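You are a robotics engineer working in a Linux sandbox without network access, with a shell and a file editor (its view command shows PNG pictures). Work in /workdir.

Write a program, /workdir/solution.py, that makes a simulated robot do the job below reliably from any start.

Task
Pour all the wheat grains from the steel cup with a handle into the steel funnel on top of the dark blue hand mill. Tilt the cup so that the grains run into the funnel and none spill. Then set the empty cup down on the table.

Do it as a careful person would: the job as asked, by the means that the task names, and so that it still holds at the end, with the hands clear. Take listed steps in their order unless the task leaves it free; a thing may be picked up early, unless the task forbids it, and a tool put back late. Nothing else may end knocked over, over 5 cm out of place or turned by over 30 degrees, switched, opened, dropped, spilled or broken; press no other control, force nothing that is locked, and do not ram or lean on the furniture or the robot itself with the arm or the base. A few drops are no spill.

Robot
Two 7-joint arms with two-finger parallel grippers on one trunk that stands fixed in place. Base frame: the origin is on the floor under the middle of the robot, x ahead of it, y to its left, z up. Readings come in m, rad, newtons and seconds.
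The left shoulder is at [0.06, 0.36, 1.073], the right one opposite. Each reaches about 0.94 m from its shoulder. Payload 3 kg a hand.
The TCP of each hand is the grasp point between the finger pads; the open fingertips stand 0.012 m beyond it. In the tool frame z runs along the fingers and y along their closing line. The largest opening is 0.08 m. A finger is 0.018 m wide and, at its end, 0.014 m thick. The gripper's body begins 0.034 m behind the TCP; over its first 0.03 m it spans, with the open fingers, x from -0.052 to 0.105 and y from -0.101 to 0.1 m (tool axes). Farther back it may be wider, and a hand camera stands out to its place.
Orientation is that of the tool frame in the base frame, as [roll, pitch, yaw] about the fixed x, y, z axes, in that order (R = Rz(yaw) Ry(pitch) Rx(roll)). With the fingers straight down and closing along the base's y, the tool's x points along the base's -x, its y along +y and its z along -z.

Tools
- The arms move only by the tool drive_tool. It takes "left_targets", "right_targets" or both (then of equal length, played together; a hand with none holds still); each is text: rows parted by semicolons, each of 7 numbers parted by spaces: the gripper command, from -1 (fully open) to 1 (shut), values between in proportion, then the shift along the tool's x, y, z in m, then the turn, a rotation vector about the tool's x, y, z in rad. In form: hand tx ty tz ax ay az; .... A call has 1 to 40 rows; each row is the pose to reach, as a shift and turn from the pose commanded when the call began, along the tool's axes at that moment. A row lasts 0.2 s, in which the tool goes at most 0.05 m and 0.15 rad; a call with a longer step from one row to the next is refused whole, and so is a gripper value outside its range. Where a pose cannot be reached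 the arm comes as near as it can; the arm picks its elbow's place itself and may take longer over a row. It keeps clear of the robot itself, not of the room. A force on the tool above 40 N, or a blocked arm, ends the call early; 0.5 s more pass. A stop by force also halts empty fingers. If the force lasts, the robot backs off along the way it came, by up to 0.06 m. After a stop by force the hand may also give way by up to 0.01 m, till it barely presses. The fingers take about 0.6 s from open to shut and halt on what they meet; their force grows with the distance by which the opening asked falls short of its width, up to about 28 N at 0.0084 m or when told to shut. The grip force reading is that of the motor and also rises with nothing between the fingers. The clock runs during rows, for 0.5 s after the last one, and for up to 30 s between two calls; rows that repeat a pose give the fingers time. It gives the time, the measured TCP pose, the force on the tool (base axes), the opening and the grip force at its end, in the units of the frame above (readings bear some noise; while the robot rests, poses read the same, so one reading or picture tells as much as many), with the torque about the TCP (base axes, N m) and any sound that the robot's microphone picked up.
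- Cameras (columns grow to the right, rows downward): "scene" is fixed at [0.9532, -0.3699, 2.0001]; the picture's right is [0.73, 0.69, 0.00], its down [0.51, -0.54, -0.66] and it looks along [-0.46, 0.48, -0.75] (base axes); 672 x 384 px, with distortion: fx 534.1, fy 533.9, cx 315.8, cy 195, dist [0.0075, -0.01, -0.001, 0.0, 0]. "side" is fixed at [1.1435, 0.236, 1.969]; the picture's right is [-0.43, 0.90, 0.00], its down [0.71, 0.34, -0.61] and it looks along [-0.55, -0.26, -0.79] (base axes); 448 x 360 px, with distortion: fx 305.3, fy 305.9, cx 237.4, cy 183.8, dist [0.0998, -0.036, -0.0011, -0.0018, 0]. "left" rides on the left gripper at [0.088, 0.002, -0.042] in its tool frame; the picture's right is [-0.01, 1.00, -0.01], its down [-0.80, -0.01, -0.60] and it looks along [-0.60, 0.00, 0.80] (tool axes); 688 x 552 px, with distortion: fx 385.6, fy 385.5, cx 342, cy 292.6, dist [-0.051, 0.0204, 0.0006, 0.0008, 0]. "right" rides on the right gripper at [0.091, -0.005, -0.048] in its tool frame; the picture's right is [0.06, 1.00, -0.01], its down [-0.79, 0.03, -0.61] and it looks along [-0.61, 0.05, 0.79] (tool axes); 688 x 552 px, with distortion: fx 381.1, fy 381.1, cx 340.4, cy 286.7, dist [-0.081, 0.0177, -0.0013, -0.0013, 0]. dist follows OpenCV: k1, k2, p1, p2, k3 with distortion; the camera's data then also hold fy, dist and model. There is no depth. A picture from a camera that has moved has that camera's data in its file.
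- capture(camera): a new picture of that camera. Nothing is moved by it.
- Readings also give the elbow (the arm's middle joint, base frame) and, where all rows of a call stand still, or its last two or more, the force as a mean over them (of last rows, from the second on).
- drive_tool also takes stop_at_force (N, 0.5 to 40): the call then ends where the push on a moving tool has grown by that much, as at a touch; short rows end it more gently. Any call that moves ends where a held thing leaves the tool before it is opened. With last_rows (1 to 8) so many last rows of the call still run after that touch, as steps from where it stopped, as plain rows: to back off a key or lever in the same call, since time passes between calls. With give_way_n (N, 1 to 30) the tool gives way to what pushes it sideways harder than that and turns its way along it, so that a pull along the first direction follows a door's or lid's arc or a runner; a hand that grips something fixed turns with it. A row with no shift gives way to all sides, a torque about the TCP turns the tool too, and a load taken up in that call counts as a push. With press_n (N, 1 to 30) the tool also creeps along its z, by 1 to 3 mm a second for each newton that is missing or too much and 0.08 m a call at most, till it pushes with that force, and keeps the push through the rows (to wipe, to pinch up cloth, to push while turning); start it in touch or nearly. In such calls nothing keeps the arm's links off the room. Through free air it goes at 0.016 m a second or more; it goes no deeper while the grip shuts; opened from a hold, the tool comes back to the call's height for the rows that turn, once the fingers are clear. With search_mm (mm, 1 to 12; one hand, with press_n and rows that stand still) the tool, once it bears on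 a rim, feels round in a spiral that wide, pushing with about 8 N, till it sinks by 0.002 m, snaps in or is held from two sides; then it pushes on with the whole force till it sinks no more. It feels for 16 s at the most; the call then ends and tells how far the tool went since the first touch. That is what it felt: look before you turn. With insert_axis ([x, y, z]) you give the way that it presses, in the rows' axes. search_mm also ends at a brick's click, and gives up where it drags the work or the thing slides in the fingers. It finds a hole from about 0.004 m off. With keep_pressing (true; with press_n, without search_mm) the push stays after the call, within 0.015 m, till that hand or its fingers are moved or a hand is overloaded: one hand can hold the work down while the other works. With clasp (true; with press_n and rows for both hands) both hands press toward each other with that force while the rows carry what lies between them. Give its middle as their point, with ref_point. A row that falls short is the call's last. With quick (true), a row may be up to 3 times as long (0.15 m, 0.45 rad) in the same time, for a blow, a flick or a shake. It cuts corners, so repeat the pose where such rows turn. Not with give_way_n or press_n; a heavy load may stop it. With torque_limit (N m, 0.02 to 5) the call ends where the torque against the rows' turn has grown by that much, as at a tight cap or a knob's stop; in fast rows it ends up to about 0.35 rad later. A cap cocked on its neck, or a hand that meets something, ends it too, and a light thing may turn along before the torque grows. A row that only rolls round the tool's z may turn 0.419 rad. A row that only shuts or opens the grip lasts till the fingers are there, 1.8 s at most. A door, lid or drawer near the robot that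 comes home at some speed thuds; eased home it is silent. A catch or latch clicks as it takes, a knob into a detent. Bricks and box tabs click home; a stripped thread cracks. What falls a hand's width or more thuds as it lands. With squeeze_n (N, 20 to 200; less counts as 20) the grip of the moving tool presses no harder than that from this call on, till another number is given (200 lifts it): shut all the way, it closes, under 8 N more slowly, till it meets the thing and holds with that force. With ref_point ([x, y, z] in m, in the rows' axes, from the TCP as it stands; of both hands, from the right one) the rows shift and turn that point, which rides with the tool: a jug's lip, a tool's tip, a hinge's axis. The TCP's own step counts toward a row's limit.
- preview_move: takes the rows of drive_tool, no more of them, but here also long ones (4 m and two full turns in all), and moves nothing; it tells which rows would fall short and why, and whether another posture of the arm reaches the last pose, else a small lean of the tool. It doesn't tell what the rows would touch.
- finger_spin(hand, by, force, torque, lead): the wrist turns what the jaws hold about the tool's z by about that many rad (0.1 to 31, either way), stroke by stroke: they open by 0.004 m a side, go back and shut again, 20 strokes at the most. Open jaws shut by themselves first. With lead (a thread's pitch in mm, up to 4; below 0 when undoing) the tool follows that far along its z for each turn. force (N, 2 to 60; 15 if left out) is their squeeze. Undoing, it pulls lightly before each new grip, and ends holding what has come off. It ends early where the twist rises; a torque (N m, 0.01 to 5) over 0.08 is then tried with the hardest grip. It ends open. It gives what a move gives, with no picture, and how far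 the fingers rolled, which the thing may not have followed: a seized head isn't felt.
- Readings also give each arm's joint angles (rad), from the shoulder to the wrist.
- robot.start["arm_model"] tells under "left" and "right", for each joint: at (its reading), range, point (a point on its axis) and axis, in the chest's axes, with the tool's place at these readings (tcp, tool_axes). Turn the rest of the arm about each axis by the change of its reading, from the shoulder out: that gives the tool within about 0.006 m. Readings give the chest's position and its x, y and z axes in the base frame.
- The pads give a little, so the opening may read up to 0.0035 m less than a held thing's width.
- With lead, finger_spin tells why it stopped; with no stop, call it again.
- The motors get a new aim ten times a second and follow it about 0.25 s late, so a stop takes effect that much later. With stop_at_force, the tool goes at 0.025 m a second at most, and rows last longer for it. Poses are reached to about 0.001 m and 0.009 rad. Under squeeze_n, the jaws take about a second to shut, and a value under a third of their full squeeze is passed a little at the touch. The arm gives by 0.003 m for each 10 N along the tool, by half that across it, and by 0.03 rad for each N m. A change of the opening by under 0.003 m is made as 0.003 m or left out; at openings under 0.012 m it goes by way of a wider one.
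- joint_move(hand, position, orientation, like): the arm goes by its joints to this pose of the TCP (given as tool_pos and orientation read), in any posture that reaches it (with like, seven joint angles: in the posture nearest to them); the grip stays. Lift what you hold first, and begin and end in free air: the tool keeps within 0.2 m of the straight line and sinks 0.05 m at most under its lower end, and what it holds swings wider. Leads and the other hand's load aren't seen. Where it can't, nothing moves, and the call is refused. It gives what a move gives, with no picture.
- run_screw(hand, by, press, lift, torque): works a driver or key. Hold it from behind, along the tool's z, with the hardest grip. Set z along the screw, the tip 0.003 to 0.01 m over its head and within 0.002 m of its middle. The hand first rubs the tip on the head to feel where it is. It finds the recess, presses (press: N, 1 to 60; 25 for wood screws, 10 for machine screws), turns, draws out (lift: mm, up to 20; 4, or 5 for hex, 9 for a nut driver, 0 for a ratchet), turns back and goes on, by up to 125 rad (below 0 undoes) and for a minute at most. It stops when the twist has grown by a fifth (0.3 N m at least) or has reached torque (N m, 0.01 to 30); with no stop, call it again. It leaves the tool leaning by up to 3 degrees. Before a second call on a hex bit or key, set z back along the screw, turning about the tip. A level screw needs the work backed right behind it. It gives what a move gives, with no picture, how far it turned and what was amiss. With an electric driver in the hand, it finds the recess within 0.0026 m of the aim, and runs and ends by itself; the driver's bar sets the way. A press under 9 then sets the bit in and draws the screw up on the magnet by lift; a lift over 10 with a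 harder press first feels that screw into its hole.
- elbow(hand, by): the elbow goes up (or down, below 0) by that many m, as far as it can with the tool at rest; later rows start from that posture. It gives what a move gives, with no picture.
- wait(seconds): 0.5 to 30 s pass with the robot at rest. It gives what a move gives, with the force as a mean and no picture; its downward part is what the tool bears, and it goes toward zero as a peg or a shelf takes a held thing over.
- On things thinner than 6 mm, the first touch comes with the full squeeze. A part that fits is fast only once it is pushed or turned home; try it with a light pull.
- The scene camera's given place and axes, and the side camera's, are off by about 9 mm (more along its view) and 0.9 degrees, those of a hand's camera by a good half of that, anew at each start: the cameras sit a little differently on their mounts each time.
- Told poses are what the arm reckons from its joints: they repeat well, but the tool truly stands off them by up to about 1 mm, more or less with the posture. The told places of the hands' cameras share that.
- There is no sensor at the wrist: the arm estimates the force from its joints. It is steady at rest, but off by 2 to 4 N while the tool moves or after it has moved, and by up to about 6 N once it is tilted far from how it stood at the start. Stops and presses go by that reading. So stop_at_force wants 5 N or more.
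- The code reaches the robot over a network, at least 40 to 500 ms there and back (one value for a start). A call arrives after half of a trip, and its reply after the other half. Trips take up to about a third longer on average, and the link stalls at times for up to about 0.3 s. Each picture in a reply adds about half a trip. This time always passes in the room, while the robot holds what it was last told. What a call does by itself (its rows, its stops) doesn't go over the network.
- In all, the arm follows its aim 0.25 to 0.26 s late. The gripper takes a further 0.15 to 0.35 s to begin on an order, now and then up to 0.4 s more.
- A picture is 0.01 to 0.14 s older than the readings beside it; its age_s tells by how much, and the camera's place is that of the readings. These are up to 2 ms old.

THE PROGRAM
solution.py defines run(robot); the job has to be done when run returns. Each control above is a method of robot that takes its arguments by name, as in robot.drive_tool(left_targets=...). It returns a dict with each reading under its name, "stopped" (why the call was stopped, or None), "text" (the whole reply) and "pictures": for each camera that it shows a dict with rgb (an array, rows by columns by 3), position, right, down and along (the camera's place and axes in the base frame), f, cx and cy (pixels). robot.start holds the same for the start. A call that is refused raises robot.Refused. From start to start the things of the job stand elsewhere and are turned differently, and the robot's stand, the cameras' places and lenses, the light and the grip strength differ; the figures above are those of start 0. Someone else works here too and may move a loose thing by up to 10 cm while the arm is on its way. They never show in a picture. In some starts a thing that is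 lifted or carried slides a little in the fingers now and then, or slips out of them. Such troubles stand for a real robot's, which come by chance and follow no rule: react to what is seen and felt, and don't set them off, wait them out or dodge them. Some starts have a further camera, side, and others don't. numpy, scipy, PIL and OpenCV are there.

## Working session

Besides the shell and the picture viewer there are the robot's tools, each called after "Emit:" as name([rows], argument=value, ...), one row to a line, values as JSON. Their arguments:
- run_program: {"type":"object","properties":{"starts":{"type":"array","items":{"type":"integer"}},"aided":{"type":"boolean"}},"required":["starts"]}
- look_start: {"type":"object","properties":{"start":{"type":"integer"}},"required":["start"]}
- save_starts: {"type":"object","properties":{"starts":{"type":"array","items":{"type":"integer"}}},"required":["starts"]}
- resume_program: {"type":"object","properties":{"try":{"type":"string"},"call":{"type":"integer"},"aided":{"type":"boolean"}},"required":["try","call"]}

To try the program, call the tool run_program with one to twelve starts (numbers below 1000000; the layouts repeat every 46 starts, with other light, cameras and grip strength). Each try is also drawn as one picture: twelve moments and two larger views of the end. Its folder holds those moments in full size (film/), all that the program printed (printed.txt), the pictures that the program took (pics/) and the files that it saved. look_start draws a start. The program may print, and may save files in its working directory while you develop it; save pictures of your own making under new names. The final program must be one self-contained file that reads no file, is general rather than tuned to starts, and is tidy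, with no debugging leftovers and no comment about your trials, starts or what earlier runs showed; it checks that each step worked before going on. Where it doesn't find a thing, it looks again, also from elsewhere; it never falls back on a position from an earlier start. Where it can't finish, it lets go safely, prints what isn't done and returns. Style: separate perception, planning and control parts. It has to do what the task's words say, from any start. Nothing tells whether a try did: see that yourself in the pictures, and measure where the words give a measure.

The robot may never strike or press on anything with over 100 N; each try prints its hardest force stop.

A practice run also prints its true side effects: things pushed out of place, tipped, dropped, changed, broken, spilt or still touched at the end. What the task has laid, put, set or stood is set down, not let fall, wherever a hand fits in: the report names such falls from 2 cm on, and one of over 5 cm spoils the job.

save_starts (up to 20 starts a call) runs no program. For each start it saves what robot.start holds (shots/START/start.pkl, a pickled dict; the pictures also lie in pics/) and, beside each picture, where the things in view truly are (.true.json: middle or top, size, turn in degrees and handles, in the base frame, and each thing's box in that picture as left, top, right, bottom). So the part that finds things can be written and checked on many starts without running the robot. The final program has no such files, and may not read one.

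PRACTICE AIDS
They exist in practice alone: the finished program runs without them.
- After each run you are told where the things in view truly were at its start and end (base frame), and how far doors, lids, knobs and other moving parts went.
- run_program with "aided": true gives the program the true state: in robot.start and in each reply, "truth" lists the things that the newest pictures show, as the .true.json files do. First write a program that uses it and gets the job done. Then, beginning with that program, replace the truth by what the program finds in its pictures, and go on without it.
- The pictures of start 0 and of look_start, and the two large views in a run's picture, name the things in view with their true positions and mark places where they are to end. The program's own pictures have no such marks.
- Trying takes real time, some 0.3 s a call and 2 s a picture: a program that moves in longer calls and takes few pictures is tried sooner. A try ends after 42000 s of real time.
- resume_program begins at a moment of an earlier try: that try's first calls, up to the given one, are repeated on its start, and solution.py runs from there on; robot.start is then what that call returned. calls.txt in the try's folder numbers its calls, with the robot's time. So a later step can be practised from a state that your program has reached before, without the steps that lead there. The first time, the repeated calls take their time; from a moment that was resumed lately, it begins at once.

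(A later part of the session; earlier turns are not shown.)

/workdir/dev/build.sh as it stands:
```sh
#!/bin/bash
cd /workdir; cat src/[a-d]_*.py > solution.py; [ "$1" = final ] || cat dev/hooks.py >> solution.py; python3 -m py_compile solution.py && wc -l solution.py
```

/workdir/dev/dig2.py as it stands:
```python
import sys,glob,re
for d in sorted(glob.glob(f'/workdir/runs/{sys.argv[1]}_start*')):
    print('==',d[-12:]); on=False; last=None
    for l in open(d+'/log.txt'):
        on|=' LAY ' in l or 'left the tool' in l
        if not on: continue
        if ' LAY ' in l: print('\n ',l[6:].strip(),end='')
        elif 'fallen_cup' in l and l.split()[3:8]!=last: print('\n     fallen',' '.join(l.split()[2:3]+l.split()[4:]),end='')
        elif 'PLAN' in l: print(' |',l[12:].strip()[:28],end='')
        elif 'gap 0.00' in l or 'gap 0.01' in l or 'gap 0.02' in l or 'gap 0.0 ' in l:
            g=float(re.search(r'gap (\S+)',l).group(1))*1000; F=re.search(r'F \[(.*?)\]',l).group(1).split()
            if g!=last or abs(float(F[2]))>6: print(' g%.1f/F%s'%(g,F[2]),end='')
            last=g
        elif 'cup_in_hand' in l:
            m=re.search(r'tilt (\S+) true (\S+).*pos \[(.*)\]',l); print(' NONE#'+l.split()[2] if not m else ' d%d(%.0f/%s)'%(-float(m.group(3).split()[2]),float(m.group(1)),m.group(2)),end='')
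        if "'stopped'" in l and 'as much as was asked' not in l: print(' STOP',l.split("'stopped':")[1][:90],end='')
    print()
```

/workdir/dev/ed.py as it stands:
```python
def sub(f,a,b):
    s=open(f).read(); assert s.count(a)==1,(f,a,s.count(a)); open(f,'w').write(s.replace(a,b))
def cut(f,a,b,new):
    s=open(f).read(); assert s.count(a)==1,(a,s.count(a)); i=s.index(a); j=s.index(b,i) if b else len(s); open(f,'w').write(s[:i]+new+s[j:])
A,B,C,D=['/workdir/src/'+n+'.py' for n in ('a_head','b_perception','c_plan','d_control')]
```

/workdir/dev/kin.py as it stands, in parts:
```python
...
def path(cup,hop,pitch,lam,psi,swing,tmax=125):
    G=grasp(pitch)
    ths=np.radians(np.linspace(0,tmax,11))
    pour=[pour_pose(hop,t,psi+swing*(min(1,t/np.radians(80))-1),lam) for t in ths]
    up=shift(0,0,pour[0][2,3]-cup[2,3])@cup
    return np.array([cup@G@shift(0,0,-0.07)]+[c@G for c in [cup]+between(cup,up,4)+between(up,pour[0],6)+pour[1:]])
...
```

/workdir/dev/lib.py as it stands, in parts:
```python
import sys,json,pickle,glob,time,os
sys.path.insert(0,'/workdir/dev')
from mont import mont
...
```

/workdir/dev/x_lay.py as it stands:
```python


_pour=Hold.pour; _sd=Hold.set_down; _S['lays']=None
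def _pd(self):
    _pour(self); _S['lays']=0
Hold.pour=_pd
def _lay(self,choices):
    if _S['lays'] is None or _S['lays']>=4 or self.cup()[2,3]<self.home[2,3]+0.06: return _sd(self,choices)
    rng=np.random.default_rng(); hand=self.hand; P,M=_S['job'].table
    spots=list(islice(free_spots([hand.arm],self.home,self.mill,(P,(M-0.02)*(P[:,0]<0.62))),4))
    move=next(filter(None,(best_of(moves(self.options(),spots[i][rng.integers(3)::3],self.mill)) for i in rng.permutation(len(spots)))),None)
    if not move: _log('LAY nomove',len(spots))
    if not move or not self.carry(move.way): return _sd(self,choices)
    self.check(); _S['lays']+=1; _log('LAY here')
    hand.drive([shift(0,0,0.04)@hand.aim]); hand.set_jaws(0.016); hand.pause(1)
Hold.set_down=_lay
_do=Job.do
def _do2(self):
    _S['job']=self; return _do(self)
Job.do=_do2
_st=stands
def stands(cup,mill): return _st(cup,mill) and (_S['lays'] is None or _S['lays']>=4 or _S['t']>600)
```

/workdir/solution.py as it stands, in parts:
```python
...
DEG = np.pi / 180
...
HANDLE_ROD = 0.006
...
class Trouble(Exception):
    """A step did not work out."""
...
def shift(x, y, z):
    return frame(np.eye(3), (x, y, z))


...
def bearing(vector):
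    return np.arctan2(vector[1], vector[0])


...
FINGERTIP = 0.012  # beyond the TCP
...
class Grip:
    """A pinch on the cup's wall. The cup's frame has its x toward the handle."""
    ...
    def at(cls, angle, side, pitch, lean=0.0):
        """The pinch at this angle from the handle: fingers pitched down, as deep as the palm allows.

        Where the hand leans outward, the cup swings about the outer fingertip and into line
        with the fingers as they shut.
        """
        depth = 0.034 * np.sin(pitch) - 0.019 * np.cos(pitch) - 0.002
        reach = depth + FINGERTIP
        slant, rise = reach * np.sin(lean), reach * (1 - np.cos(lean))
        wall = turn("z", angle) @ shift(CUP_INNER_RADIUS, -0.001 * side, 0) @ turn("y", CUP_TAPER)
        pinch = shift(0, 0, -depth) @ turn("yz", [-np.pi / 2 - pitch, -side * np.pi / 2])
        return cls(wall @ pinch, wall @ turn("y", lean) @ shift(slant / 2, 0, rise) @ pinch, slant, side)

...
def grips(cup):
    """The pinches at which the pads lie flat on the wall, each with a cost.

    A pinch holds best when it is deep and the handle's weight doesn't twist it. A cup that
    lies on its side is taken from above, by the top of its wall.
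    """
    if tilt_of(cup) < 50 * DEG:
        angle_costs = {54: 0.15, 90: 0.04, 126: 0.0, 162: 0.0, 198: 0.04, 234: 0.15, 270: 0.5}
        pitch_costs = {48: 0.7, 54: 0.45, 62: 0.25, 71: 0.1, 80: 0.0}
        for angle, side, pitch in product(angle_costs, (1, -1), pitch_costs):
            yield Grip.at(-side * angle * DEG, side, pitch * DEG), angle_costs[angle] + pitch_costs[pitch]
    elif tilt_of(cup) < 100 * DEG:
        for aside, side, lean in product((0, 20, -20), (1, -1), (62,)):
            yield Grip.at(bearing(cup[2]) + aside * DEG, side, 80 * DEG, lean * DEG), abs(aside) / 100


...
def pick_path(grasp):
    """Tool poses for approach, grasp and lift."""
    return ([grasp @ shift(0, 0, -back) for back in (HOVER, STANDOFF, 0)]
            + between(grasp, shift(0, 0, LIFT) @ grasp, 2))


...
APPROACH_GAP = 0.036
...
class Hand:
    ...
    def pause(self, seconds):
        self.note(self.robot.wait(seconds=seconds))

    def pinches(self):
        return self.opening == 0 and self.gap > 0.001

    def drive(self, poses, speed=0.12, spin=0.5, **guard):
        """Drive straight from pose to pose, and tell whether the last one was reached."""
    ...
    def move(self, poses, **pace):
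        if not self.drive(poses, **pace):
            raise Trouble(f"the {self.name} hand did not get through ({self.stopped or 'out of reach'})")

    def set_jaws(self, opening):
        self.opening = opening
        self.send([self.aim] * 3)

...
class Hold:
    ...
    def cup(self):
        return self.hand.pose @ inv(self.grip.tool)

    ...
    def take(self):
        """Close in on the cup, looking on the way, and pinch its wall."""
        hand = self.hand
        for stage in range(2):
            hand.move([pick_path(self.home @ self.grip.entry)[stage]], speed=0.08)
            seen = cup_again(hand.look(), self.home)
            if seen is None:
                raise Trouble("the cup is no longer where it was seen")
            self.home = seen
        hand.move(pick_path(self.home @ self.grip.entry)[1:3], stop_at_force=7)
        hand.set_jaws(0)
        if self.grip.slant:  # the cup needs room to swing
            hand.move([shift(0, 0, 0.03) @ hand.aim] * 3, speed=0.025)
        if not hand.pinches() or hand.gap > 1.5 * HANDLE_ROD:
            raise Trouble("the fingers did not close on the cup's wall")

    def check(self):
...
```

```bash
cd /workdir && cat > /tmp/e.py <<'EOF'
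import sys; sys.path.insert(0,'/workdir/dev')
from ed import *
sub(C,'''        reach = depth + FINGERTIP
        slant, rise = reach * np.sin(lean), reach * (1 - np.cos(lean))
''','''        rise = min((depth + FINGERTIP) * (1 - np.cos(lean)), depth / 2)
        slant = (depth + FINGERTIP - rise) * np.tan(lean)
''')
sub(C,'''        for aside, side, lean in product((0, 20, -20), (1, -1), (62,)):
            yield Grip.at(bearing(cup[2]) + aside * DEG, side, 80 * DEG, lean * DEG), abs(aside) / 100
''','''        lean_costs = {50: 0.0, 56: 0.3, 62: 0.6}
        for aside, side, lean in product((0, 20, -20), (1, -1), lean_costs):
            grip = Grip.at(bearing(cup[2]) + aside * DEG, side, 80 * DEG, lean * DEG)
            yield grip, abs(aside) / 100 + lean_costs[lean]
''')
sub(D,'''        hand.move(pick_path(self.home @ self.grip.entry)[1:3], stop_at_force=7)
        hand.set_jaws(0)
        if self.grip.slant:  # the cup needs room to swing
            hand.move([shift(0, 0, 0.03) @ hand.aim] * 3, speed=0.025)
        if not hand.pinches() or hand.gap > 1.5 * HANDLE_ROD:
            raise Trouble("the fingers did not close on the cup's wall")
''','''        standoff, grasp = pick_path(self.home @ self.grip.entry)[1:3]
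        hand.move([standoff, grasp], stop_at_force=7)
        hand.set_jaws(0)
        if self.grip.slant:  # the cup needs room to swing
            hand.drive([shift(0, 0, 0.03) @ grasp], speed=0.025)
            hand.pause(0.5)
        if not hand.pinches() or hand.gap > 1.5 * HANDLE_ROD:
            hand.drive([grasp], stop_at_force=7)
            hand.set_jaws(APPROACH_GAP)
            raise Trouble("the fingers did not close on the cup's wall")
''')
EOF
python3 /tmp/e.py && dev/build.sh && cat dev/x_lay.py >> solution.py && cat dev/t_rescue.py | head -40; ls runs/022_start120 runs/023_start49
```

```text
1310 solution.py
from lib import *
s,_,mill=shot(int(sys.argv[1])); arms=[Arm(s,n) for n in HANDS]
a=rec(sorted(glob.glob(f'runs/018_start{int(sys.argv[1])+46}/rec/*bare*'))[0])[0]; mill=a[1]; table=bare_table(*a)
print(mill[:3,3])
for x,y in product((0.4,0.55,0.7),(0.0,0.15,0.3)):
    line=''; t0=time.time()
    for k,h in enumerate(range(0,360,45)):
        cup=shift(x,y,table_height(mill)+0.036)@turn('zyz',[(1 if k%2 else -1)*68*DEG,85*DEG,h*DEG])@shift(0,0,0.0425)
        p=plan_rescue(arms,cup,mill,table)
        line+=' %-15s'%('-' if p is None else '%s e%.1f s%d c%.1f'%(p.arm.name[0],p.ease,p.grip.slant*1000,p.cost))
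    print('%.2f %.2f'%(x,y),line,'%.1fs'%((time.time()-t0)/8),flush=True)
runs/022_start120:
calls.txt
film
film.png
log.txt
pics
printed.txt
rec
solution.py

runs/023_start49:
calls.txt
film
film.png
log.txt
pics
printed.txt
rec
solution.py
```

View /workdir/start0/pics/000_scene.png

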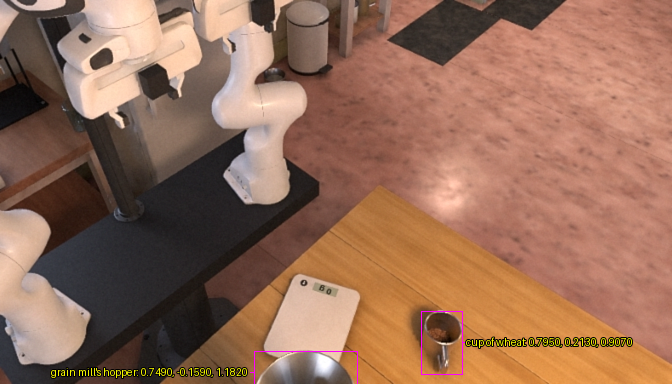

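View /workdir/runs/023_start49/film.png

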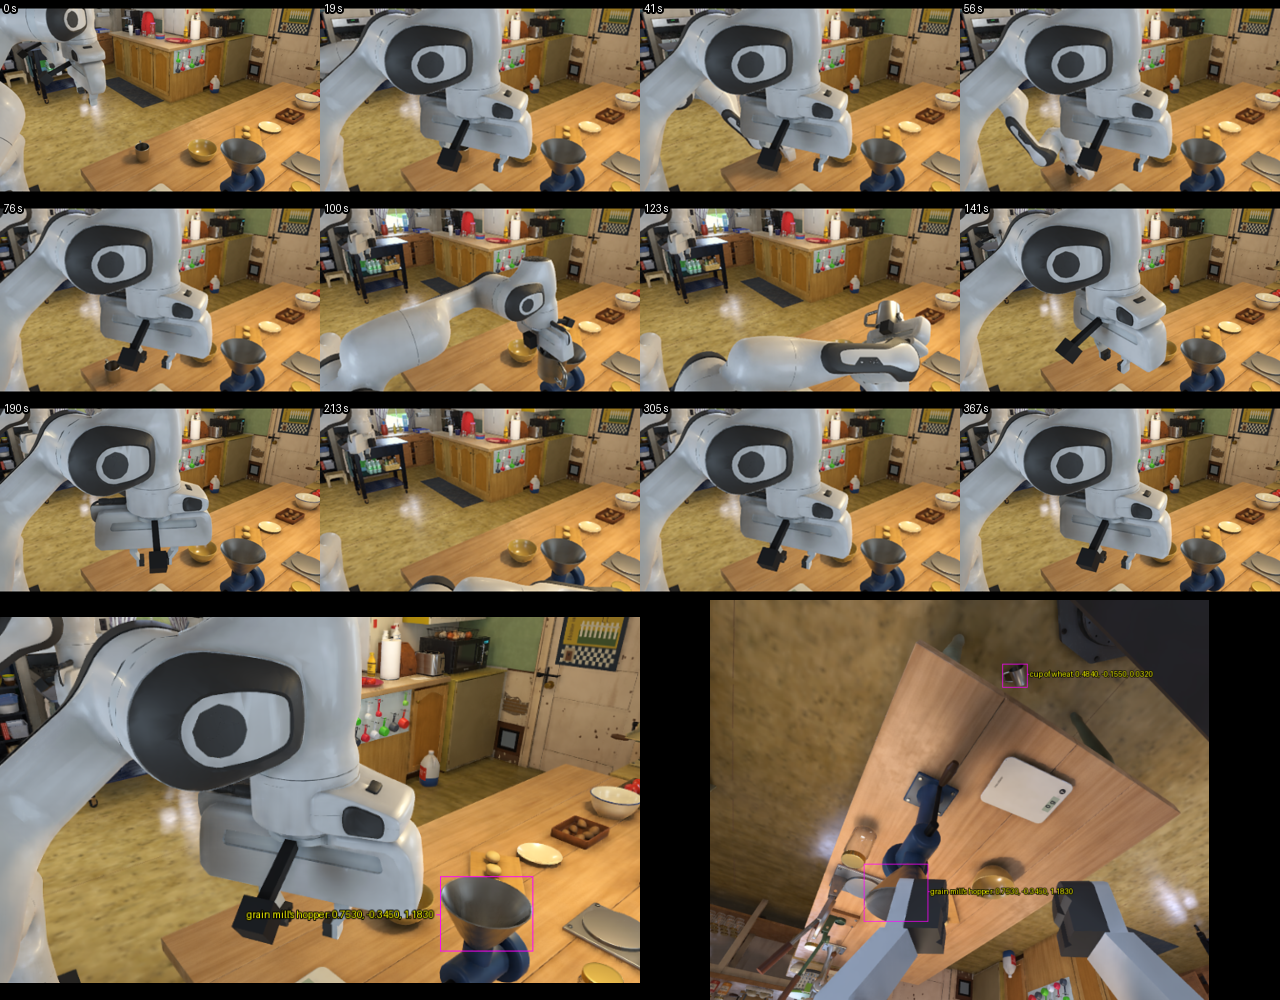

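```bash
cd /workdir && for d in $(grep -l "left the tool" runs/0[012]*/log.txt | grep -v "02[4-7]_"); do echo == $d; grep -m1 -B6 -A1 "left the tool" $d | cut -c1-250; done 2>/dev/null | tail -120
```

```text
== runs/007_start1/log.txt
left err [-0.5  0.1  0. ] 0.003 gap 0.048 0.0 F [-1.7, -0.7, 0.0] [-0.01, 0.01, -0.05] [0.099, 0.379, -0.03, 1.869, -0.349, 0.651, -2.203] {'stopped': None, 'time_s': 5.6}
left err [-0.1 -0.1 -0.7] 0.003 gap 0.048 0.1 F [-3.0, -0.6, -0.4] [0.06, -0.09, -0.04] [0.082, 0.506, -0.04, 1.824, -0.368, 0.565, -2.19] {'stopped': None, 'time_s': 8.0}
left err [-0.2 -0.  -0.2] 0.002 gap 0.0118 29.0 F [-2.7, -1.3, -0.8] [0.1, -0.07, -0.04] [0.082, 0.508, -0.04, 1.824, -0.368, 0.565, -2.19] {'stopped': None, 'time_s': 9.8}
left err [-20.7   0.2  54.7] 0.003 gap 0.0 22.5 F [-1.9, 0.6, -2.6] [-0.15, -0.02, -0.15] [0.066, 0.414, -0.012, 1.799, -0.337, 0.679, -2.236] {'stopped': 'stopped in row 5 (left hand): the held thing left the tool; the commanded pose is now the meas
left err [ 0.3 -0.1  0.5] 0.0 gap 0.0475 0.1 F [-1.9, 1.3, -2.2] [-0.17, -0.13, -0.18] [0.066, 0.415, -0.012, 1.799, -0.337, 0.679, -2.236] {'stopped': None, 'time_s': 15.1}
== runs/007_start16/log.txt
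left err [ 4.4  0.3 -9.7] 0.003 gap 0.0033 38.2 F [0.2, -0.6, -0.1] [0.17, -0.01, 0.0] [0.009, 0.089, -0.026, 2.381, -0.681, 0.724, -1.182] {'stopped': "stopped in row 7 (left hand): the force on the tool changed by as much as was asked; the commande
left err [-0.2 -0.5  0.8] 0.005 gap 0.0483 0.0 F [-0.9, -1.1, 0.3] [0.15, -0.02, -0.08] [0.009, 0.093, -0.024, 2.379, -0.677, 0.728, -1.185] {'stopped': None, 'time_s': 179.3}
left err [-0.4 -0.4  1. ] 0.005 gap 0.0483 0.0 F [1.0, -0.5, 0.5] [0.02, -0.15, -0.05] [0.042, -0.021, 0.012, 2.361, -0.59, 0.862, -1.239] {'stopped': None, 'time_s': 180.6}
left err [-0.5  0.   1.2] 0.011 gap 0.0483 0.1 F [0.4, -0.6, -0.5] [0.22, 0.12, -0.12] [0.079, 0.059, 0.052, 2.26, -0.464, 0.89, -1.257] {'stopped': None, 'time_s': 181.8}
left err [ 0.2 -0.2  0.7] 0.007 gap 0.0483 0.1 F [0.6, -1.2, -0.2] [0.39, -0.09, 0.05] [0.054, 0.161, 0.021, 2.292, -0.534, 0.752, -1.215] {'stopped': None, 'time_s': 184.6}
left err [ 0.1 -0.1  0.6] 0.008 gap 0.012 38.6 F [0.8, -1.4, -0.3] [0.39, -0.08, 0.04] [0.054, 0.161, 0.021, 2.292, -0.532, 0.752, -1.216] {'stopped': None, 'time_s': 186.3}
left err [-14.7  -0.   37.5] 0.006 gap 0.0 27.8 F [1.1, -0.6, -0.5] [0.12, -0.08, 0.06] [0.056, 0.019, 0.038, 2.246, -0.447, 0.922, -1.319] {'stopped': 'stopped in row 6 (left hand): the held thing left the tool; the commanded pose is now the measure
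left err [ 0.1 -0.   0.1] 0.003 gap 0.0483 0.0 F [1.1, -0.1, -0.4] [-0.09, -0.08, 0.08] [0.056, 0.019, 0.038, 2.246, -0.447, 0.923, -1.319] {'stopped': None, 'time_s': 192.5}
== runs/007_start27/log.txt
left err [-0.5  0.2  0.5] 0.005 gap 0.048 0.0 F [0.3, 0.4, 1.5] [-0.02, -0.01, 0.09] [-0.003, 0.126, -0.033, 2.162, 0.478, 0.84, 1.463] {'stopped': None, 'time_s': 3.6}
left err [-0.2  0.1  0.5] 0.005 gap 0.048 0.0 F [-0.7, -0.3, 1.2] [0.09, 0.01, 0.04] [-0.054, 0.232, 0.07, 2.178, 0.513, 0.707, 1.442] {'stopped': None, 'time_s': 6.0}
left err [-0.1  0.1  0.5] 0.005 gap 0.0115 28.8 F [-0.9, -0.5, 1.2] [0.1, 0.03, 0.01] [-0.054, 0.232, 0.07, 2.18, 0.513, 0.707, 1.442] {'stopped': None, 'time_s': 7.3}
left err [-12.2   0.2  34.4] 0.004 gap 0.0 20.4 F [0.2, -1.5, -1.2] [0.08, -0.03, -0.04] [-0.052, 0.096, 0.051, 2.128, 0.442, 0.881, 1.539] {'stopped': 'stopped in row 6 (left hand): the held thing left the tool; the commanded pose is now the measure
left err [ 0.2  0.  -0.3] 0.002 gap 0.0481 0.0 F [0.0, -1.4, -1.6] [0.22, 0.11, -0.02] [-0.052, 0.096, 0.051, 2.128, 0.443, 0.883, 1.538] {'stopped': None, 'time_s': 13.0}
== runs/009_start1/log.txt
  46.6 SEE 8 find [0.808 0.369 0.931] cup err [  4.5  -5.7 -11. ]
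  49.0 drive l [0.812 0.44  0.975] q [-0.07  0.69 -0.22  1.42  0.97  1.07  1.48]  gap 0.0362 F [-2.  0. -1.] 
  49.0 SEE 9 find [0.804 0.372 0.936] cup err [ 1.  -2.9 -5.5]
  53.0 drive l [0.836 0.393 0.927] q [-0.03  0.8  -0.18  1.35  1.    0.98  1.49]  gap 0.0362 F [-1. -1. -2.] 
  54.8 drive l [0.836 0.393 0.928] q [-0.03  0.8  -0.18  1.35  1.    0.98  1.49]  gap 0.006 F [-1. -1.  0.] 
  54.8 SEE 10 cup_in_hand tilt 1.4 true 1 rot [ 0.3 -1.6 -0. ] pos [-37.7  -2.2 -10.9]
  57.0 drive l [0.836 0.394 1.006] q [-0.02  0.7  -0.2   1.33  0.94  1.06  1.59]  gap 0.0 F [-2. -0. -1.] {'stopped': 'stopped in row 8 (left hand): the held thing left the tool; the commanded pose is now the measured one', 'stopped in row 8 (left ha
  58.1 drive l [0.836 0.394 1.038] q [-0.02  0.67 -0.21  1.31  0.91  1.11  1.64]  gap 0.0 F [-2.  0. -0.] 
== runs/012_start33/log.txt
 212.7 drive r [ 0.759 -0.095  1.347] q [-0.24  0.2   0.61  1.64  2.4   0.62 -3.13]  room 0.018 gap 0.0029 F [ 2.  1. -2.] 
 215.4 wait r [ 0.759 -0.095  1.347] q [-0.24  0.2   0.61  1.64  2.4   0.62 -3.13]  room 0.017 gap 0.0029 F [ 2.  1. -3.] 
 215.4 SEE 36 cup_in_hand tilt 124.4 true 125 err [ 2.  0. -1.] rot [-1.1 -0.2  0. ] pos [-32.9 -14.7  -6.6]
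 224.6 drive r [ 0.622 -0.134  1.327] q [ 0.22  0.03  0.22  1.45 -0.16  1.4  -2.6 ]  room 0.111 gap 0.0029 F [ 0. -1. -1.] 
 225.7 drive r [ 0.609 -0.14   1.323] q [ 0.22 -0.05  0.22  1.58 -0.2   1.31 -2.72]  room 0.115 gap 0.0029 F [-0.  1.  1.] 
 225.7 SEE 37 cup_in_hand tilt 0.8 true 1 err [ 2.  0. -0.] rot [ 1. -0. -0.] pos [-33.  -14.9  -7.7]
 229.1 drive r [0.556 0.029 1.238] q [ 0.38  0.11  0.4   1.58 -0.38  1.3  -2.2 ]  room 0.095 gap 0.0 F [-0. -1. -0.] {'stopped': 'stopped in row 12 (right hand): the held thing left the tool; the commanded pose is now the measured one', 'heard': 'thu
 230.8 drive r [0.556 0.029 1.239] q [ 0.38  0.11  0.4   1.58 -0.38  1.3  -2.2 ]  room 0.096 gap 0.0359 F [-0. -0.  0.] 
== runs/013_start14/log.txt
  83.4 SEE 17 find [0.42  0.235 0.936] cup err [ 0.3 -0.5 -0.3]
  86.2 drive r [0.393 0.281 0.979] q [ 0.88  0.69  0.46  1.4  -0.87  1.27 -1.38]  room 0.118 gap 0.0359 F [1. 0. 2.] 
  86.2 SEE 18 find [0.42  0.236 0.936] cup err [0.1 0.7 0.2]
  90.4 drive r [0.425 0.27  0.918] q [ 0.85  0.77  0.42  1.42 -0.92  1.16 -1.35]  room 0.058 gap 0.0359 F [-0.  1. -1.] 
  92.1 drive r [0.425 0.27  0.918] q [ 0.85  0.76  0.42  1.43 -0.92  1.15 -1.36]  room 0.059 gap 0.0035 F [-0.  0. -1.] 
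  92.1 SEE 19 cup_in_hand tilt 1.1 true 0 err [ 0. -0.  0.] rot [-0.4 -1.  -0.2] pos [-32.5 -12.4 -16.9]
  95.1 drive r [0.425 0.27  1.021] q [ 0.84  0.65  0.46  1.37 -0.84  1.29 -1.47]  room 0.161 gap 0.0 F [ 1. -1. -1.] {'stopped': 'stopped in row 10 (right hand): the held thing left the tool; the commanded pose is now the measured one', 'stopped in r
  96.9 drive r [0.425 0.27  1.02 ] q [ 0.84  0.65  0.46  1.37 -0.84  1.29 -1.47]  room 0.161 gap 0.0359 F [ 0. -1. -1.] {'heard': 'thud'}
== runs/016_start19/log.txt
 168.5 SEE 38 cup_in_hand tilt 124.7 true 125 err [ 0. -1. -0.] rot [-0.3 -0.1 -0. ] pos [-32.4 -12.  -22.2]
 177.4 drive r [ 0.538 -0.227  1.312] q [ 0.22 -0.22  0.06  1.72 -0.01  1.54 -2.87]  room 0.098 gap 0.0029 F [3. 2. 0.] 
 178.4 drive r [ 0.527 -0.236  1.308] q [ 0.23 -0.3   0.06  1.83 -0.08  1.46 -2.98]  room 0.104 gap 0.0029 F [2. 1. 0.] 
 178.4 SEE 39 cup_in_hand tilt 0.8 true 1 err [0. 0. 1.] rot [ 0.5 -0.4  0.1] pos [-32.1 -12.2 -22.4]
 187.3 drive r [0.434 0.244 1.032] q [0.73 0.56 0.32 1.41 0.02 1.18 1.21]  room 0.177 gap 0.0029 F [1. 2. 2.] 
 187.3 SEE 40 cup_in_hand tilt 0.3 true 0 err [-2. -0.  0.] rot [-0.1  0.4 -0. ] pos [-32.3 -12.9 -22.9]
 190.5 drive r [0.434 0.244 0.975] q [0.74 0.61 0.31 1.48 0.01 1.06 1.21]  room 0.121 gap 0.0 F [1. 2. 1.] {'stopped': 'stopped in row 13 (right hand): the held thing left the tool; the commanded pose is now the measured one', 'stopped in row 13 (rig
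 192.1 drive r [0.434 0.244 0.975] q [0.74 0.61 0.31 1.48 0.01 1.06 1.21]  room 0.122 gap 0.0361 F [1. 2. 1.] 
== runs/018_start48/log.txt
  62.0 SEE 13 cup_in_hand tilt 93.5 true 94 err [ 1. -1. -1.] rot [-0.2  2.1 -0. ] pos [-32.1 -12.  -23.7]
  67.7 drive r [ 0.691 -0.164  1.344] q [ 0.13 -0.01 -0.01  2.    2.3   1.21 -3.01]  room 0.016 gap 0.0027 F [-3.  2.  3.] 
  70.3 wait r [ 0.691 -0.164  1.344] q [ 0.13 -0.01 -0.01  2.    2.3   1.21 -3.01]  room 0.017 gap 0.0027 F [-3.  2.  3.] 
  70.3 SEE 14 cup_in_hand tilt 124.6 true 125 err [ 1.  0. -0.] rot [0.  0.1 0. ] pos [-32.2 -12.3 -23.9]
  79.2 drive r [ 0.553 -0.234  1.303] q [ 0.2  -0.19  0.05  1.71 -0.02  1.52 -2.98]  room 0.096 gap 0.0027 F [2. 3. 1.] 
  80.2 drive r [ 0.543 -0.243  1.298] q [ 0.21 -0.26  0.05  1.82 -0.08  1.44 -3.09]  room 0.102 gap 0.0027 F [1. 4. 0.] 
  82.7 drive r [ 0.477 -0.086  1.27 ] q [ 0.34 -0.27  0.25  1.88 -0.06  1.4  -2.82]  room 0.108 gap 0.0 F [1. 1. 1.] {'stopped': 'stopped in row 10 (right hand): the held thing left the tool; the commanded pose is now the measured one', 'heard': 'thu
  84.1 drive r [ 0.477 -0.086  1.27 ] q [ 0.34 -0.27  0.25  1.88 -0.06  1.4  -2.82]  room 0.108 gap 0.02 F [1. 1. 1.] {'heard': 'thud'}
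== runs/019_start46/log.txt
 301.1 drive l [0.503 0.254 0.919] q [-0.1   0.01  0.11  2.65  1.7   0.88  1.14]  room 0.024 gap 0.0359 F [-2.  1. -1.] 
 302.9 drive l [0.503 0.254 0.919] q [-0.1   0.    0.11  2.65  1.71  0.87  1.14]  room 0.025 gap 0.0062 F [-2.  1. -0.] 
 302.9 SEE 58 cup_in_hand tilt 86.4 true 86 err [-2.  1.  2.] rot [-1.2  0.2  0.6] pos [-34.2  -2.4 -20.6]
 306.9 drive l [0.503 0.254 1.073] q [-0.1  -0.39  0.1   2.65  1.4   0.93  1.64]  room 0.179 gap 0.0062 F [-1.  1. -4.] 
 306.9 SEE 59 cup_in_hand tilt 86.9 true 86 err [-1.  1.  3.] rot [ 0.1  0.3 -0. ] pos [-34.1  -4.5 -19.8]
 306.9 SEE 60 cup_in_hand tilt 86.8 true 86 err [-0.  1.  3.] rot [ 0.  -0.1 -0. ] pos [-34.1  -4.7 -19.7]
 311.1 drive l [0.469 0.349 1.06 ] q [-0.3  -0.41  0.27  2.5   0.24  1.08  1.87]  room 0.224 gap 0.0 F [-0. -0.  0.] {'stopped': 'stopped in row 13 (left hand): the held thing left the tool; the commanded pose is now the measured one', 'heard': 'thud
 313.0 drive l [0.469 0.349 1.06 ] q [-0.3  -0.41  0.27  2.5   0.24  1.08  1.87]  room 0.224 gap 0.0361 F [-0. -0. -0.] 
== runs/019_start61/log.txt
 112.7 drive r [ 0.738 -0.06   1.324] q [ 0.04  0.19  0.31  1.62  1.62  0.71 -2.53]  room 0.018 gap 0.0028 F [-2. -3. -2.] 
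 112.7 SEE 31 cup_in_hand tilt 95.6 true 95 err [ 1. -2. -1.] rot [-0.5 -1.2 -0.1] pos [-31.9 -12.8 -29.3]
 118.3 drive r [ 0.72  -0.095  1.345] q [-0.06  0.13  0.31  1.81  2.28  1.1  -3.  ]  room 0.016 gap 0.0028 F [-0. -5. -2.] 
 121.1 wait r [ 0.72  -0.095  1.346] q [-0.06  0.13  0.31  1.81  2.28  1.1  -3.  ]  room 0.017 gap 0.0028 F [-1. -5. -2.] 
 121.1 SEE 32 cup_in_hand tilt 124.8 true 124 err [ 2. -1. -2.] rot [0.1 0.4 0. ] pos [-31.4 -13.1 -29. ]
 128.1 drive r [ 0.574 -0.187  1.297] q [ 0.14 -0.14  0.2   1.69 -0.08  1.42 -3.04]  room 0.100 gap 0.0028 F [ 1.  0. -2.] 
 130.7 drive r [ 0.516 -0.027  1.272] q [ 0.29 -0.06  0.38  1.66 -0.13  1.42 -2.72]  room 0.102 gap 0.0 F [ 2. -3.  1.] {'stopped': 'stopped in row 10 (right hand): the held thing left the tool; the commanded pose is now the measured one', 'heard': '
 132.4 drive r [ 0.516 -0.027  1.272] q [ 0.29 -0.06  0.38  1.66 -0.13  1.42 -2.73]  room 0.102 gap 0.0201 F [ 1. -2. -0.] 
== runs/022_start120/log.txt
 125.3 SEE 31 cup_in_hand tilt 95.0 true 95 err [ 1. -0. -1.] rot [-0.   0.2 -0. ] pos [-31.5 -12.1 -29. ]
 131.0 drive r [ 0.756 -0.106  1.34 ] q [-0.02  0.23  0.25  1.7   2.28  1.09 -3.02]  room 0.018 gap 0.0029 F [ 2.  1. -6.] 
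 133.6 wait r [ 0.756 -0.106  1.34 ] q [-0.02  0.23  0.25  1.7   2.28  1.08 -3.02]  room 0.018 gap 0.0029 F [ 3.  0. -6.] 
 133.6 SEE 32 cup_in_hand tilt 124.6 true 125 err [ 1. -0. -1.] rot [-0.1  0.2 -0. ] pos [-31.6 -12.  -28.8]
 140.7 drive r [ 0.609 -0.195  1.288] q [ 0.24 -0.04  0.07  1.6  -0.08  1.43 -3.07]  room 0.098 gap 0.0029 F [ 0. -0. -3.] 
 140.7 SEE 33 cup_in_hand tilt 0.4 true 1 err [2. 1. 2.] rot [ 0.1 -0.1  0. ] pos [-31.3 -12.  -30.8]
 145.9 drive r [0.42  0.041 1.014] q [ 0.51 -0.03  0.34  2.31 -0.12  0.71 -3.03]  room 0.158 gap 0.0 F [-0. -1. -2.] {'stopped': 'stopped in row 20 (right hand): the held thing left the tool; the commanded pose is now the measured one', 'heard': 'thu
 147.9 drive r [0.42  0.041 1.014] q [ 0.51 -0.03  0.34  2.31 -0.12  0.71 -3.03]  room 0.157 gap 0.0358 F [-0. -1. -2.] 
== runs/022_start122/log.txt
 132.9 SEE 31 cup_in_hand tilt 95.1 true 95 err [2. 0. 0.] rot [-0.7 -0.7 -0.1] pos [-31.6 -11.8 -26.7]
 138.8 drive r [ 0.736 -0.113  1.351] q [ 0.08  0.16  0.12  1.77  2.27  1.14 -2.98]  room 0.019 gap 0.0026 F [-0.  1. -3.] 
 141.6 wait r [ 0.735 -0.113  1.351] q [ 0.08  0.16  0.12  1.77  2.27  1.14 -2.98]  room 0.018 gap 0.0026 F [-1.  1. -3.] 
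 141.6 SEE 32 cup_in_hand tilt 124.6 true 125 err [2. 1. 1.] rot [-0.   0.3 -0. ] pos [-31.5 -11.8 -26.8]
 149.0 drive r [ 0.592 -0.203  1.301] q [ 0.29 -0.09  0.03  1.62 -0.09  1.46 -3.1 ]  room 0.100 gap 0.0026 F [-0.  1. -2.] 
 149.0 SEE 33 cup_in_hand tilt 0.3 true 1 err [ 1.  1. -1.] rot [ 0.2 -0.3  0. ] pos [-31.7 -11.6 -27.7]
 152.6 drive r [ 0.485 -0.07   1.152] q [ 0.51 -0.23  0.11  2.16 -0.08  1.06 -3.09]  room 0.087 gap 0.0 F [ 1.  0. -0.] {'stopped': 'stopped in row 11 (right hand): the held thing left the tool; the commanded pose is now the measured one', 'heard': '
 154.6 drive r [ 0.484 -0.07   1.153] q [ 0.51 -0.24  0.11  2.16 -0.08  1.06 -3.09]  room 0.086 gap 0.036 F [ 1.  0. -1.] {'heard': 'thud, thud'}
== runs/022_start125/log.txt
 189.8 SEE 46 cup_in_hand tilt 95.1 true 94 err [2. 0. 0.] rot [ 0.4 -0.4  0.1] pos [-32.6 -13.2 -17.4]
 195.5 drive r [ 0.762 -0.087  1.344] q [-0.12  0.22  0.46  1.65  2.35  0.79 -3.12]  room 0.017 gap 0.003 F [ 4.  3. -4.] 
 198.2 wait r [ 0.762 -0.086  1.344] q [-0.12  0.22  0.46  1.65  2.34  0.79 -3.12]  room 0.017 gap 0.003 F [ 4.  3. -4.] 
 198.2 SEE 47 cup_in_hand tilt 124.7 true 124 err [1. 1. 0.] rot [-0.2  0.1 -0. ] pos [-32.6 -13.1 -17.7]
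 205.3 drive r [ 0.611 -0.147  1.31 ] q [ 0.27 -0.02  0.15  1.54 -0.18  1.39 -2.82]  room 0.107 gap 0.003 F [ 1.  1. -1.] 
 205.3 SEE 48 cup_in_hand tilt 0.4 true 1 err [ 2.  1. -1.] rot [0.2 0.1 0.1] pos [-32.7 -13.3 -17.9]
 209.8 drive r [ 0.493 -0.036  1.097] q [ 0.39 -0.14  0.29  2.22 -0.21  0.87 -2.61]  room 0.106 gap 0.0 F [ 2.  1. -0.] {'stopped': 'stopped in row 16 (right hand): the held thing left the tool; the commanded pose is now the measured one', 'heard': '
 211.8 drive r [ 0.493 -0.036  1.097] q [ 0.39 -0.14  0.29  2.22 -0.21  0.87 -2.61]  room 0.107 gap 0.036 F [ 2.  1. -0.] 
== runs/023_start49/log.txt
 114.7 drive r [ 0.801 -0.341  1.329] q [-0.16  0.17  0.11  1.63  1.77  0.7  -2.68]  room 0.016 gap 0.0029 F [-1.  1. -4.] 
 114.7 SEE 31 cup_in_hand tilt 94.5 true 98 err [ 1.  2. -0.] rot [-0.3  0.  -0. ] pos [-32.8 -10.6 -25.7]
 120.3 drive r [ 0.769 -0.364  1.36 ] q [-0.24  0.12  0.1   1.82  2.39  1.13 -3.12]  room 0.016 gap 0.0029 F [-0.  2. -4.] 
 122.8 wait r [ 0.77  -0.364  1.36 ] q [-0.24  0.12  0.1   1.82  2.39  1.13 -3.11]  room 0.016 gap 0.0029 F [-0.  2. -4.] 
 122.8 SEE 32 cup_in_hand tilt 127.0 true 128 err [1. 2. 0.] rot [ 1.3 -1.7  0.1] pos [-32.3 -11.5 -27.8]
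 129.6 drive r [ 0.602 -0.384  1.306] q [-0.04 -0.11  0.03  1.62 -0.1   1.49 -3.  ]  room 0.099 gap 0.0029 F [ 0.  2. -1.] 
 131.7 drive r [ 0.604 -0.294  1.298] q [ 0.03 -0.02  0.15  1.52 -0.16  1.62 -2.23]  room 0.095 gap 0.0 F [-1.  1. -1.] {'stopped': 'stopped in row 7 (right hand): the held thing left the tool; the commanded pose is now the measured one', 'heard': 't
 133.3 drive r [ 0.604 -0.294  1.298] q [ 0.03 -0.02  0.15  1.52 -0.16  1.62 -2.23]  room 0.096 gap 0.036 F [-1.  1. -1.] {'heard': 'thud'}
```

```bash
cd /workdir && tail -25 solution.py | head -8 && grep -n "lean_costs\|depth / 2" solution.py
```

```text
    if not r: _log('CANTREACH')
    return r
Hold.can_reach=_cr2


_pour=Hold.pour; _sd=Hold.set_down; _S['lays']=None
def _pd(self):
    _pour(self); _S['lays']=0
533:        rise = min((depth + FINGERTIP) * (1 - np.cos(lean)), depth / 2)
585:        lean_costs = {50: 0.0, 56: 0.3, 62: 0.6}
586:        for aside, side, lean in product((0, 20, -20), (1, -1), lean_costs):
588:            yield grip, abs(aside) / 100 + lean_costs[lean]
```

Emit:
run_program(starts=[51,52,54,56,57,64], aided=true)

```text
start 51: the program ran to its end; ended at 490 s after 254 calls; force stops 0; side effects: wheat cup was dropped, not set down; picture: runs/028_start51/film.png
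truly, at the start (base frame, m): cup of wheat middle [0.704, 0.084, 0.904], turned -44.0 degrees; grain mill's hopper middle [0.735, -0.133, 1.179], turned 1.0 degrees
truly, at the end (base frame, m): cup of wheat middle [0.647, 0.184, 0.904], turned -113.0 degrees; grain mill's hopper middle [0.735, -0.133, 1.179], turned 1.0 degrees
truly, parts that move: grain mill crank turns from 0 (shut) to 360 (open) degrees: 0 at the start, 0 to 0 on the way, 0 at the end; burr screw turns from 0 (shut) to 90 (open) degrees: 0 at the start, 0 to 0 on the way, 0 at the end; grain mill crank grip turns from 0 (shut) to 360 (open) degrees: 0 at the start, 0 to 0 on the way, 0 at the end; kitchen scale tare button slides from 0 (shut) to 2 (open) mm: -0 at the start, -0 to -0 on the way, -0 at the end; table right north drawer slides from 0 (shut) to 288 (open) mm: 0 at the start, 0 to 0 on the way, 0 at the end
The wheat is in the funnel and the empty cup stands on the table.

start 52: the program ran to its end; ended at 472 s after 237 calls; force stops 0; side effects: wheat cup was dropped, not set down; picture: runs/028_start52/film.png
truly, at the start (base frame, m): cup of wheat middle [0.863, 0.299, 0.899], turned -62.0 degrees; grain mill's hopper middle [0.717, -0.139, 1.174], turned 5.0 degrees
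truly, at the end (base frame, m): cup of wheat middle [0.438, -0.16, 0.899], turned 120.0 degrees; grain mill's hopper middle [0.717, -0.139, 1.174], turned 5.0 degrees
truly, parts that move: grain mill crank turns from 0 (shut) to 360 (open) degrees: 0 at the start, 0 to 0 on the way, 0 at the end; burr screw turns from 0 (shut) to 90 (open) degrees: 0 at the start, 0 to 0 on the way, 0 at the end; kitchen scale tare button slides from 0 (shut) to 2 (open) mm: -0 at the start, -0 to -0 on the way, -0 at the end; grain mill crank grip turns from 0 (shut) to 360 (open) degrees: 0 at the start, 0 to 0 on the way, 0 at the end
Looking again, because neither hand can get at the cup.
Looking again, because neither hand can get at the cup.
Not done: neither hand can get at the cup. The cup has been poured.

start 54: the program ran to its end; ended at 652 s after 299 calls; force stops 0; side effects: wheat cup tipped; wheat cup was dropped, not set down; picture: runs/028_start54/film.png
truly, at the start (base frame, m): cup of wheat middle [0.675, 0.248, 0.899], turned 76.0 degrees; grain mill's hopper middle [0.667, -0.213, 1.174], turned 5.0 degrees
truly, at the end (base frame, m): cup of wheat middle [0.668, 0.113, 0.883], turned -115.0 degrees; grain mill's hopper middle [0.667, -0.213, 1.174], turned 5.0 degrees
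truly, parts that move: burr screw turns from 0 (shut) to 90 (open) degrees: 0 at the start, 0 to 0 on the way, 0 at the end; grain mill crank turns from 0 (shut) to 360 (open) degrees: 0 at the start, 0 to 0 on the way, 0 at the end; kitchen scale tare button slides from 0 (shut) to 2 (open) mm: -0 at the start, -0 to -0 on the way, -0 at the end; grain mill crank grip turns from 0 (shut) to 360 (open) degrees: 0 at the start, 0 to 0 on the way, 0 at the end; table right north drawer slides from 0 (shut) to 288 (open) mm: 0 at the start, 0 to 0 on the way, 0 at the end
Looking again, because the fingers did not close on the cup's wall.
Looking again, because neither hand can get at the cup.
Looking again, because neither hand can get at the cup.
Not done: neither hand can get at the cup. The cup has been poured.

start 56: the program ran to its end; ended at 418 s after 199 calls; force stops 0; side effects: wheat cup tipped; picture: runs/028_start56/film.png
truly, at the start (base frame, m): cup of wheat middle [0.819, -0.043, 0.901], turned -175.0 degrees; grain mill's hopper middle [0.691, -0.177, 1.176], turned -6.0 degrees
truly, at the end (base frame, m): cup of wheat middle [0.522, -0.215, 0.885], turned -178.0 degrees; grain mill's hopper middle [0.691, -0.177, 1.176], turned -6.0 degrees
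truly, parts that move: grain mill crank turns from 0 (shut) to 360 (open) degrees: 0 at the start, -13.5 to 0 on the way, -13.5 at the end; burr screw turns from 0 (shut) to 90 (open) degrees: 0 at the start, 0 to 0 on the way, 0 at the end; grain mill crank grip turns from 0 (shut) to 360 (open) degrees: 0 at the start, -15.9 to 0 on the way, -15.9 at the end; kitchen scale tare button slides from 0 (shut) to 2 (open) mm: -0 at the start, -0 to -0 on the way, -0 at the end; table left south drawer slides from 0 (shut) to 288 (open) mm: 0 at the start, 0 to 0 on the way, 0 at the end
Gripping anew, because the cup has slid toward the fingertips.
Looking again, because the cup is no longer where it was seen.
Looking again, because the cup is no longer where it was seen.
While setting the cup down: the cup has slipped out of the fingers.
Looking again, because neither hand can get at the cup.
Looking again, because neither hand can get at the cup.
Not done: neither hand can get at the cup. The cup has been poured.

start 57: the program ran to its end; ended at 298 s after 146 calls; force stops 0; side effects: wheat cup was dropped, not set down; picture: runs/028_start57/film.png
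truly, at the start (base frame, m): cup of wheat middle [0.372, 0.157, 0.902], turned -156.0 degrees; grain mill's hopper middle [0.661, -0.249, 1.177], turned 4.0 degrees
truly, at the end (base frame, m): cup of wheat middle [0.464, 0.183, 0.902], turned -60.0 degrees; grain mill's hopper middle [0.661, -0.249, 1.177], turned 4.0 degrees
truly, parts that move: grain mill crank turns from 0 (shut) to 360 (open) degrees: 0 at the start, 0 to 0 on the way, 0 at the end; burr screw turns from 0 (shut) to 90 (open) degrees: 0 at the start, 0 to 0 on the way, 0 at the end; kitchen scale tare button slides from 0 (shut) to 2 (open) mm: -0 at the start, -0 to -0 on the way, -0 at the end; grain mill crank grip turns from 0 (shut) to 360 (open) degrees: 0 at the start, 0 to 0 on the way, 0 at the end; table right north drawer slides from 0 (shut) to 288 (open) mm: 0 at the start, 0 to 0 on the way, 0 at the end
The wheat is in the funnel and the empty cup stands on the table.

start 64: the program ran to its end; ended at 582 s after 289 calls; force stops 0; side effects: wheat cup was dropped, not set down; picture: runs/028_start64/film.png
truly, at the start (base frame, m): cup of wheat middle [0.728, 0.267, 0.894], turned 126.0 degrees; grain mill's hopper middle [0.693, -0.184, 1.169], turned -2.0 degrees
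truly, at the end (base frame, m): cup of wheat middle [0.664, 0.242, 0.894], turned 137.0 degrees; grain mill's hopper middle [0.693, -0.184, 1.169], turned -2.0 degrees
truly, parts that move: grain mill crank turns from 0 (shut) to 360 (open) degrees: 0 at the start, 0 to 0 on the way, 0 at the end; burr screw turns from 0 (shut) to 90 (open) degrees: 0 at the start, 0 to 0 on the way, 0 at the end; kitchen scale tare button slides from 0 (shut) to 2 (open) mm: -0 at the start, -0 to -0 on the way, -0 at the end; grain mill crank grip turns from 0 (shut) to 360 (open) degrees: 0 at the start, 0 to 0 on the way, 0 at the end; table right north drawer slides from 0 (shut) to 288 (open) mm: 0 at the start, 0 to 0 on the way, 0 at the end
Looking again, because the cup is no longer where it was seen.
The wheat is in the funnel and the empty cup stands on the table.
```

```bash
cd /workdir && python3 dev/dig2.py 028
```

```text
== /028_start51

  LAY here g3.0/F-4. g15.8/F-2. | left ease 1.00 cost 0.18 sid g3.0/F1. d24(0/0) d24(0/0) d23(0/0)
  LAY here g15.8/F-1. | left ease 1.00 cost 0.01 sid g3.0/F2. d27(1/0) d26(1/0) d26(1/1)
  LAY here g15.8/F-1.
     fallen 66 tilt 85.9 true 85 err [ 0. -0. 1.] | left ease 1.00 cost 0.02 sid g23.1/F16. g4.3/F-2. d29(40/40) d29(40/40)
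  LAY nomove 3 d29(40/40) d30(1/1) d29(1/0) d29(0/0) | left ease 1.00 cost 0.02 sid g2.6/F2. d27(0/0) d27(1/0) g3.0/F0. d28(1/1)
  LAY here g15.8/F1.
     fallen 93 tilt 85.3 true 85 err [-0. -1. -2.] | left ease 1.00 cost 0.02 sid g22.4/F16. g4.3/F-0. STOP  'stopped in row 5 (left hand): the held thing left the tool; the commanded pose is now th d25(38/38) d24(39/38) d24(39/38) d24(0/1) d24(0/1) d25(0/1)
== /028_start52

  LAY nomove 4 d28(0/0) g2.9/F-1. d28(1/1) d27(1/1) d28(0/1) | left ease 1.00 cost 0.04 sid d27(1/0) d27(1/0) d26(1/1)
  LAY here g16.0/F0.
     fallen 55 tilt 72.0 true 69 err [ 2. 1. -0.] | right ease 1.00 cost 0.05 si g2.9/F-0. d26(20/21) d26(20/21) d26(2/2)
  LAY here g16.0/F-0.
     fallen 65 tilt 86.7 true 85 err [1. 1. 1.] | left ease 1.00 cost 0.30 sid g20.4/F10. g3.9/F-1. d25(51/50) g3.8/F-1. d25(50/50)
  LAY nomove 0 d25(51/50) g3.6/F0. d25(1/1) g3.5/F-1. d25(0/1) g3.4/F0. d25(1/1) | right ease 1.00 cost 0.01 si g2.9/F-0. d27(1/0) d28(1/0)
  LAY nomove 0 d28(1/0) d27(0/1) d27(0/1) d27(0/1) | None | None | None
== /028_start54

  LAY here g2.8/F0. g15.8/F1.
     fallen 39 NONE
     fallen 41 NONE
     fallen 52 tilt 80.7 true 85 err [-4. 1. -0.] | right ease 1.00 cost 0.02 si g22.7/F13. g22.0/F0.
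     fallen 59 tilt 86.6 true 85 err [-0. 0. -0.] | right ease 1.00 cost 0.06 si g19.7/F15. g2.9/F0. STOP  'stopped in row 5 (right hand): the held thing left the tool; the commanded pose is now t d29(39/38) d28(39/38) d29(0/1)
  LAY here g16.0/F1.
     fallen 70 tilt 86.7 true 85 err [0. 1. 0.] | right ease 1.00 cost 0.07 si g19.0/F13. g4.1/F-1. d25(39/38) d24(39/38) g2.9/F-0. d26(2/2)
  LAY here g16.0/F1.
     fallen 83 tilt 88.0 true 85 err [-2. 0. 1.] | None
     fallen 91 tilt 86.7 true 85 err [-1. -0. 1.] | None
     fallen 99 tilt 87.6 true 85 err [-1. -0. 1.] | None
== /028_start56
 g0.0/F0. STOP  'stopped in row 9 (right hand): the held thing left the tool; the commanded pose is now t
     fallen 70 tilt 85.6 true 85 err [ 2. 1. -1.] | None
     fallen 75 tilt 85.6 true 85 err [ 2. 1. -1.] | None
     fallen 80 tilt 85.7 true 85 err [ 2. 1. -1.] | None
== /028_start57

  LAY here g2.7/F-2. g15.8/F-0. | right ease 1.00 cost 0.05 si g2.7/F-0. d29(1/0) d30(1/0) d30(0/1)
  LAY here g15.8/F0.
     fallen 37 tilt 85.4 true 85 err [-1. -1. 0.] | left ease 1.00 cost 0.03 sid g21.7/F21. g5.0/F-1. d30(42/41) d30(42/41) d30(1/1)
  LAY here g16.0/F-0. | right ease 1.00 cost 0.01 si g3.0/F1. d26(0/0) d26(0/0) d27(1/0)
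  LAY here g16.0/F0.
== /028_start64

  LAY nomove 4 d28(1/0) d27(1/0) g2.9/F1. d27(0/1) d27(0/1) d27(0/1) | left ease 1.00 cost 0.04 sid | left ease 1.00 cost 0.05 sid d28(1/0) d27(1/1) d26(1/1)
  LAY here g15.9/F1.
     fallen 70 tilt 86.4 true 85 err [-2. 1. 2.] | left ease 1.00 cost 0.52 sid g2.9/F11. d31(44/44) d31(43/44) d32(1/1)
  LAY here g15.9/F-0. | left ease 1.00 cost 0.03 sid g2.9/F1. d28(0/0) d28(1/0) d28(0/1)
  LAY here g15.9/F-1.
     fallen 94 tilt 84.7 true 85 err [ 0. 0. -1.] | left ease 1.00 cost 0.03 sid g22.4/F17. g4.6/F-2. d28(42/40) d28(42/40) d29(1/1)
  LAY here g15.6/F-1.
     fallen 104 tilt 80.7 true 85 err [-3. 3. -1.] | left ease 1.00 cost 0.03 sid g20.8/F14. g3.5/F-2. d26(38/38) g3.4/F-2. d26(38/38) d26(38/38) g3.5/F-1. d26(0/0) g3.4/F0. d26(0/1) d26(1/1)
```

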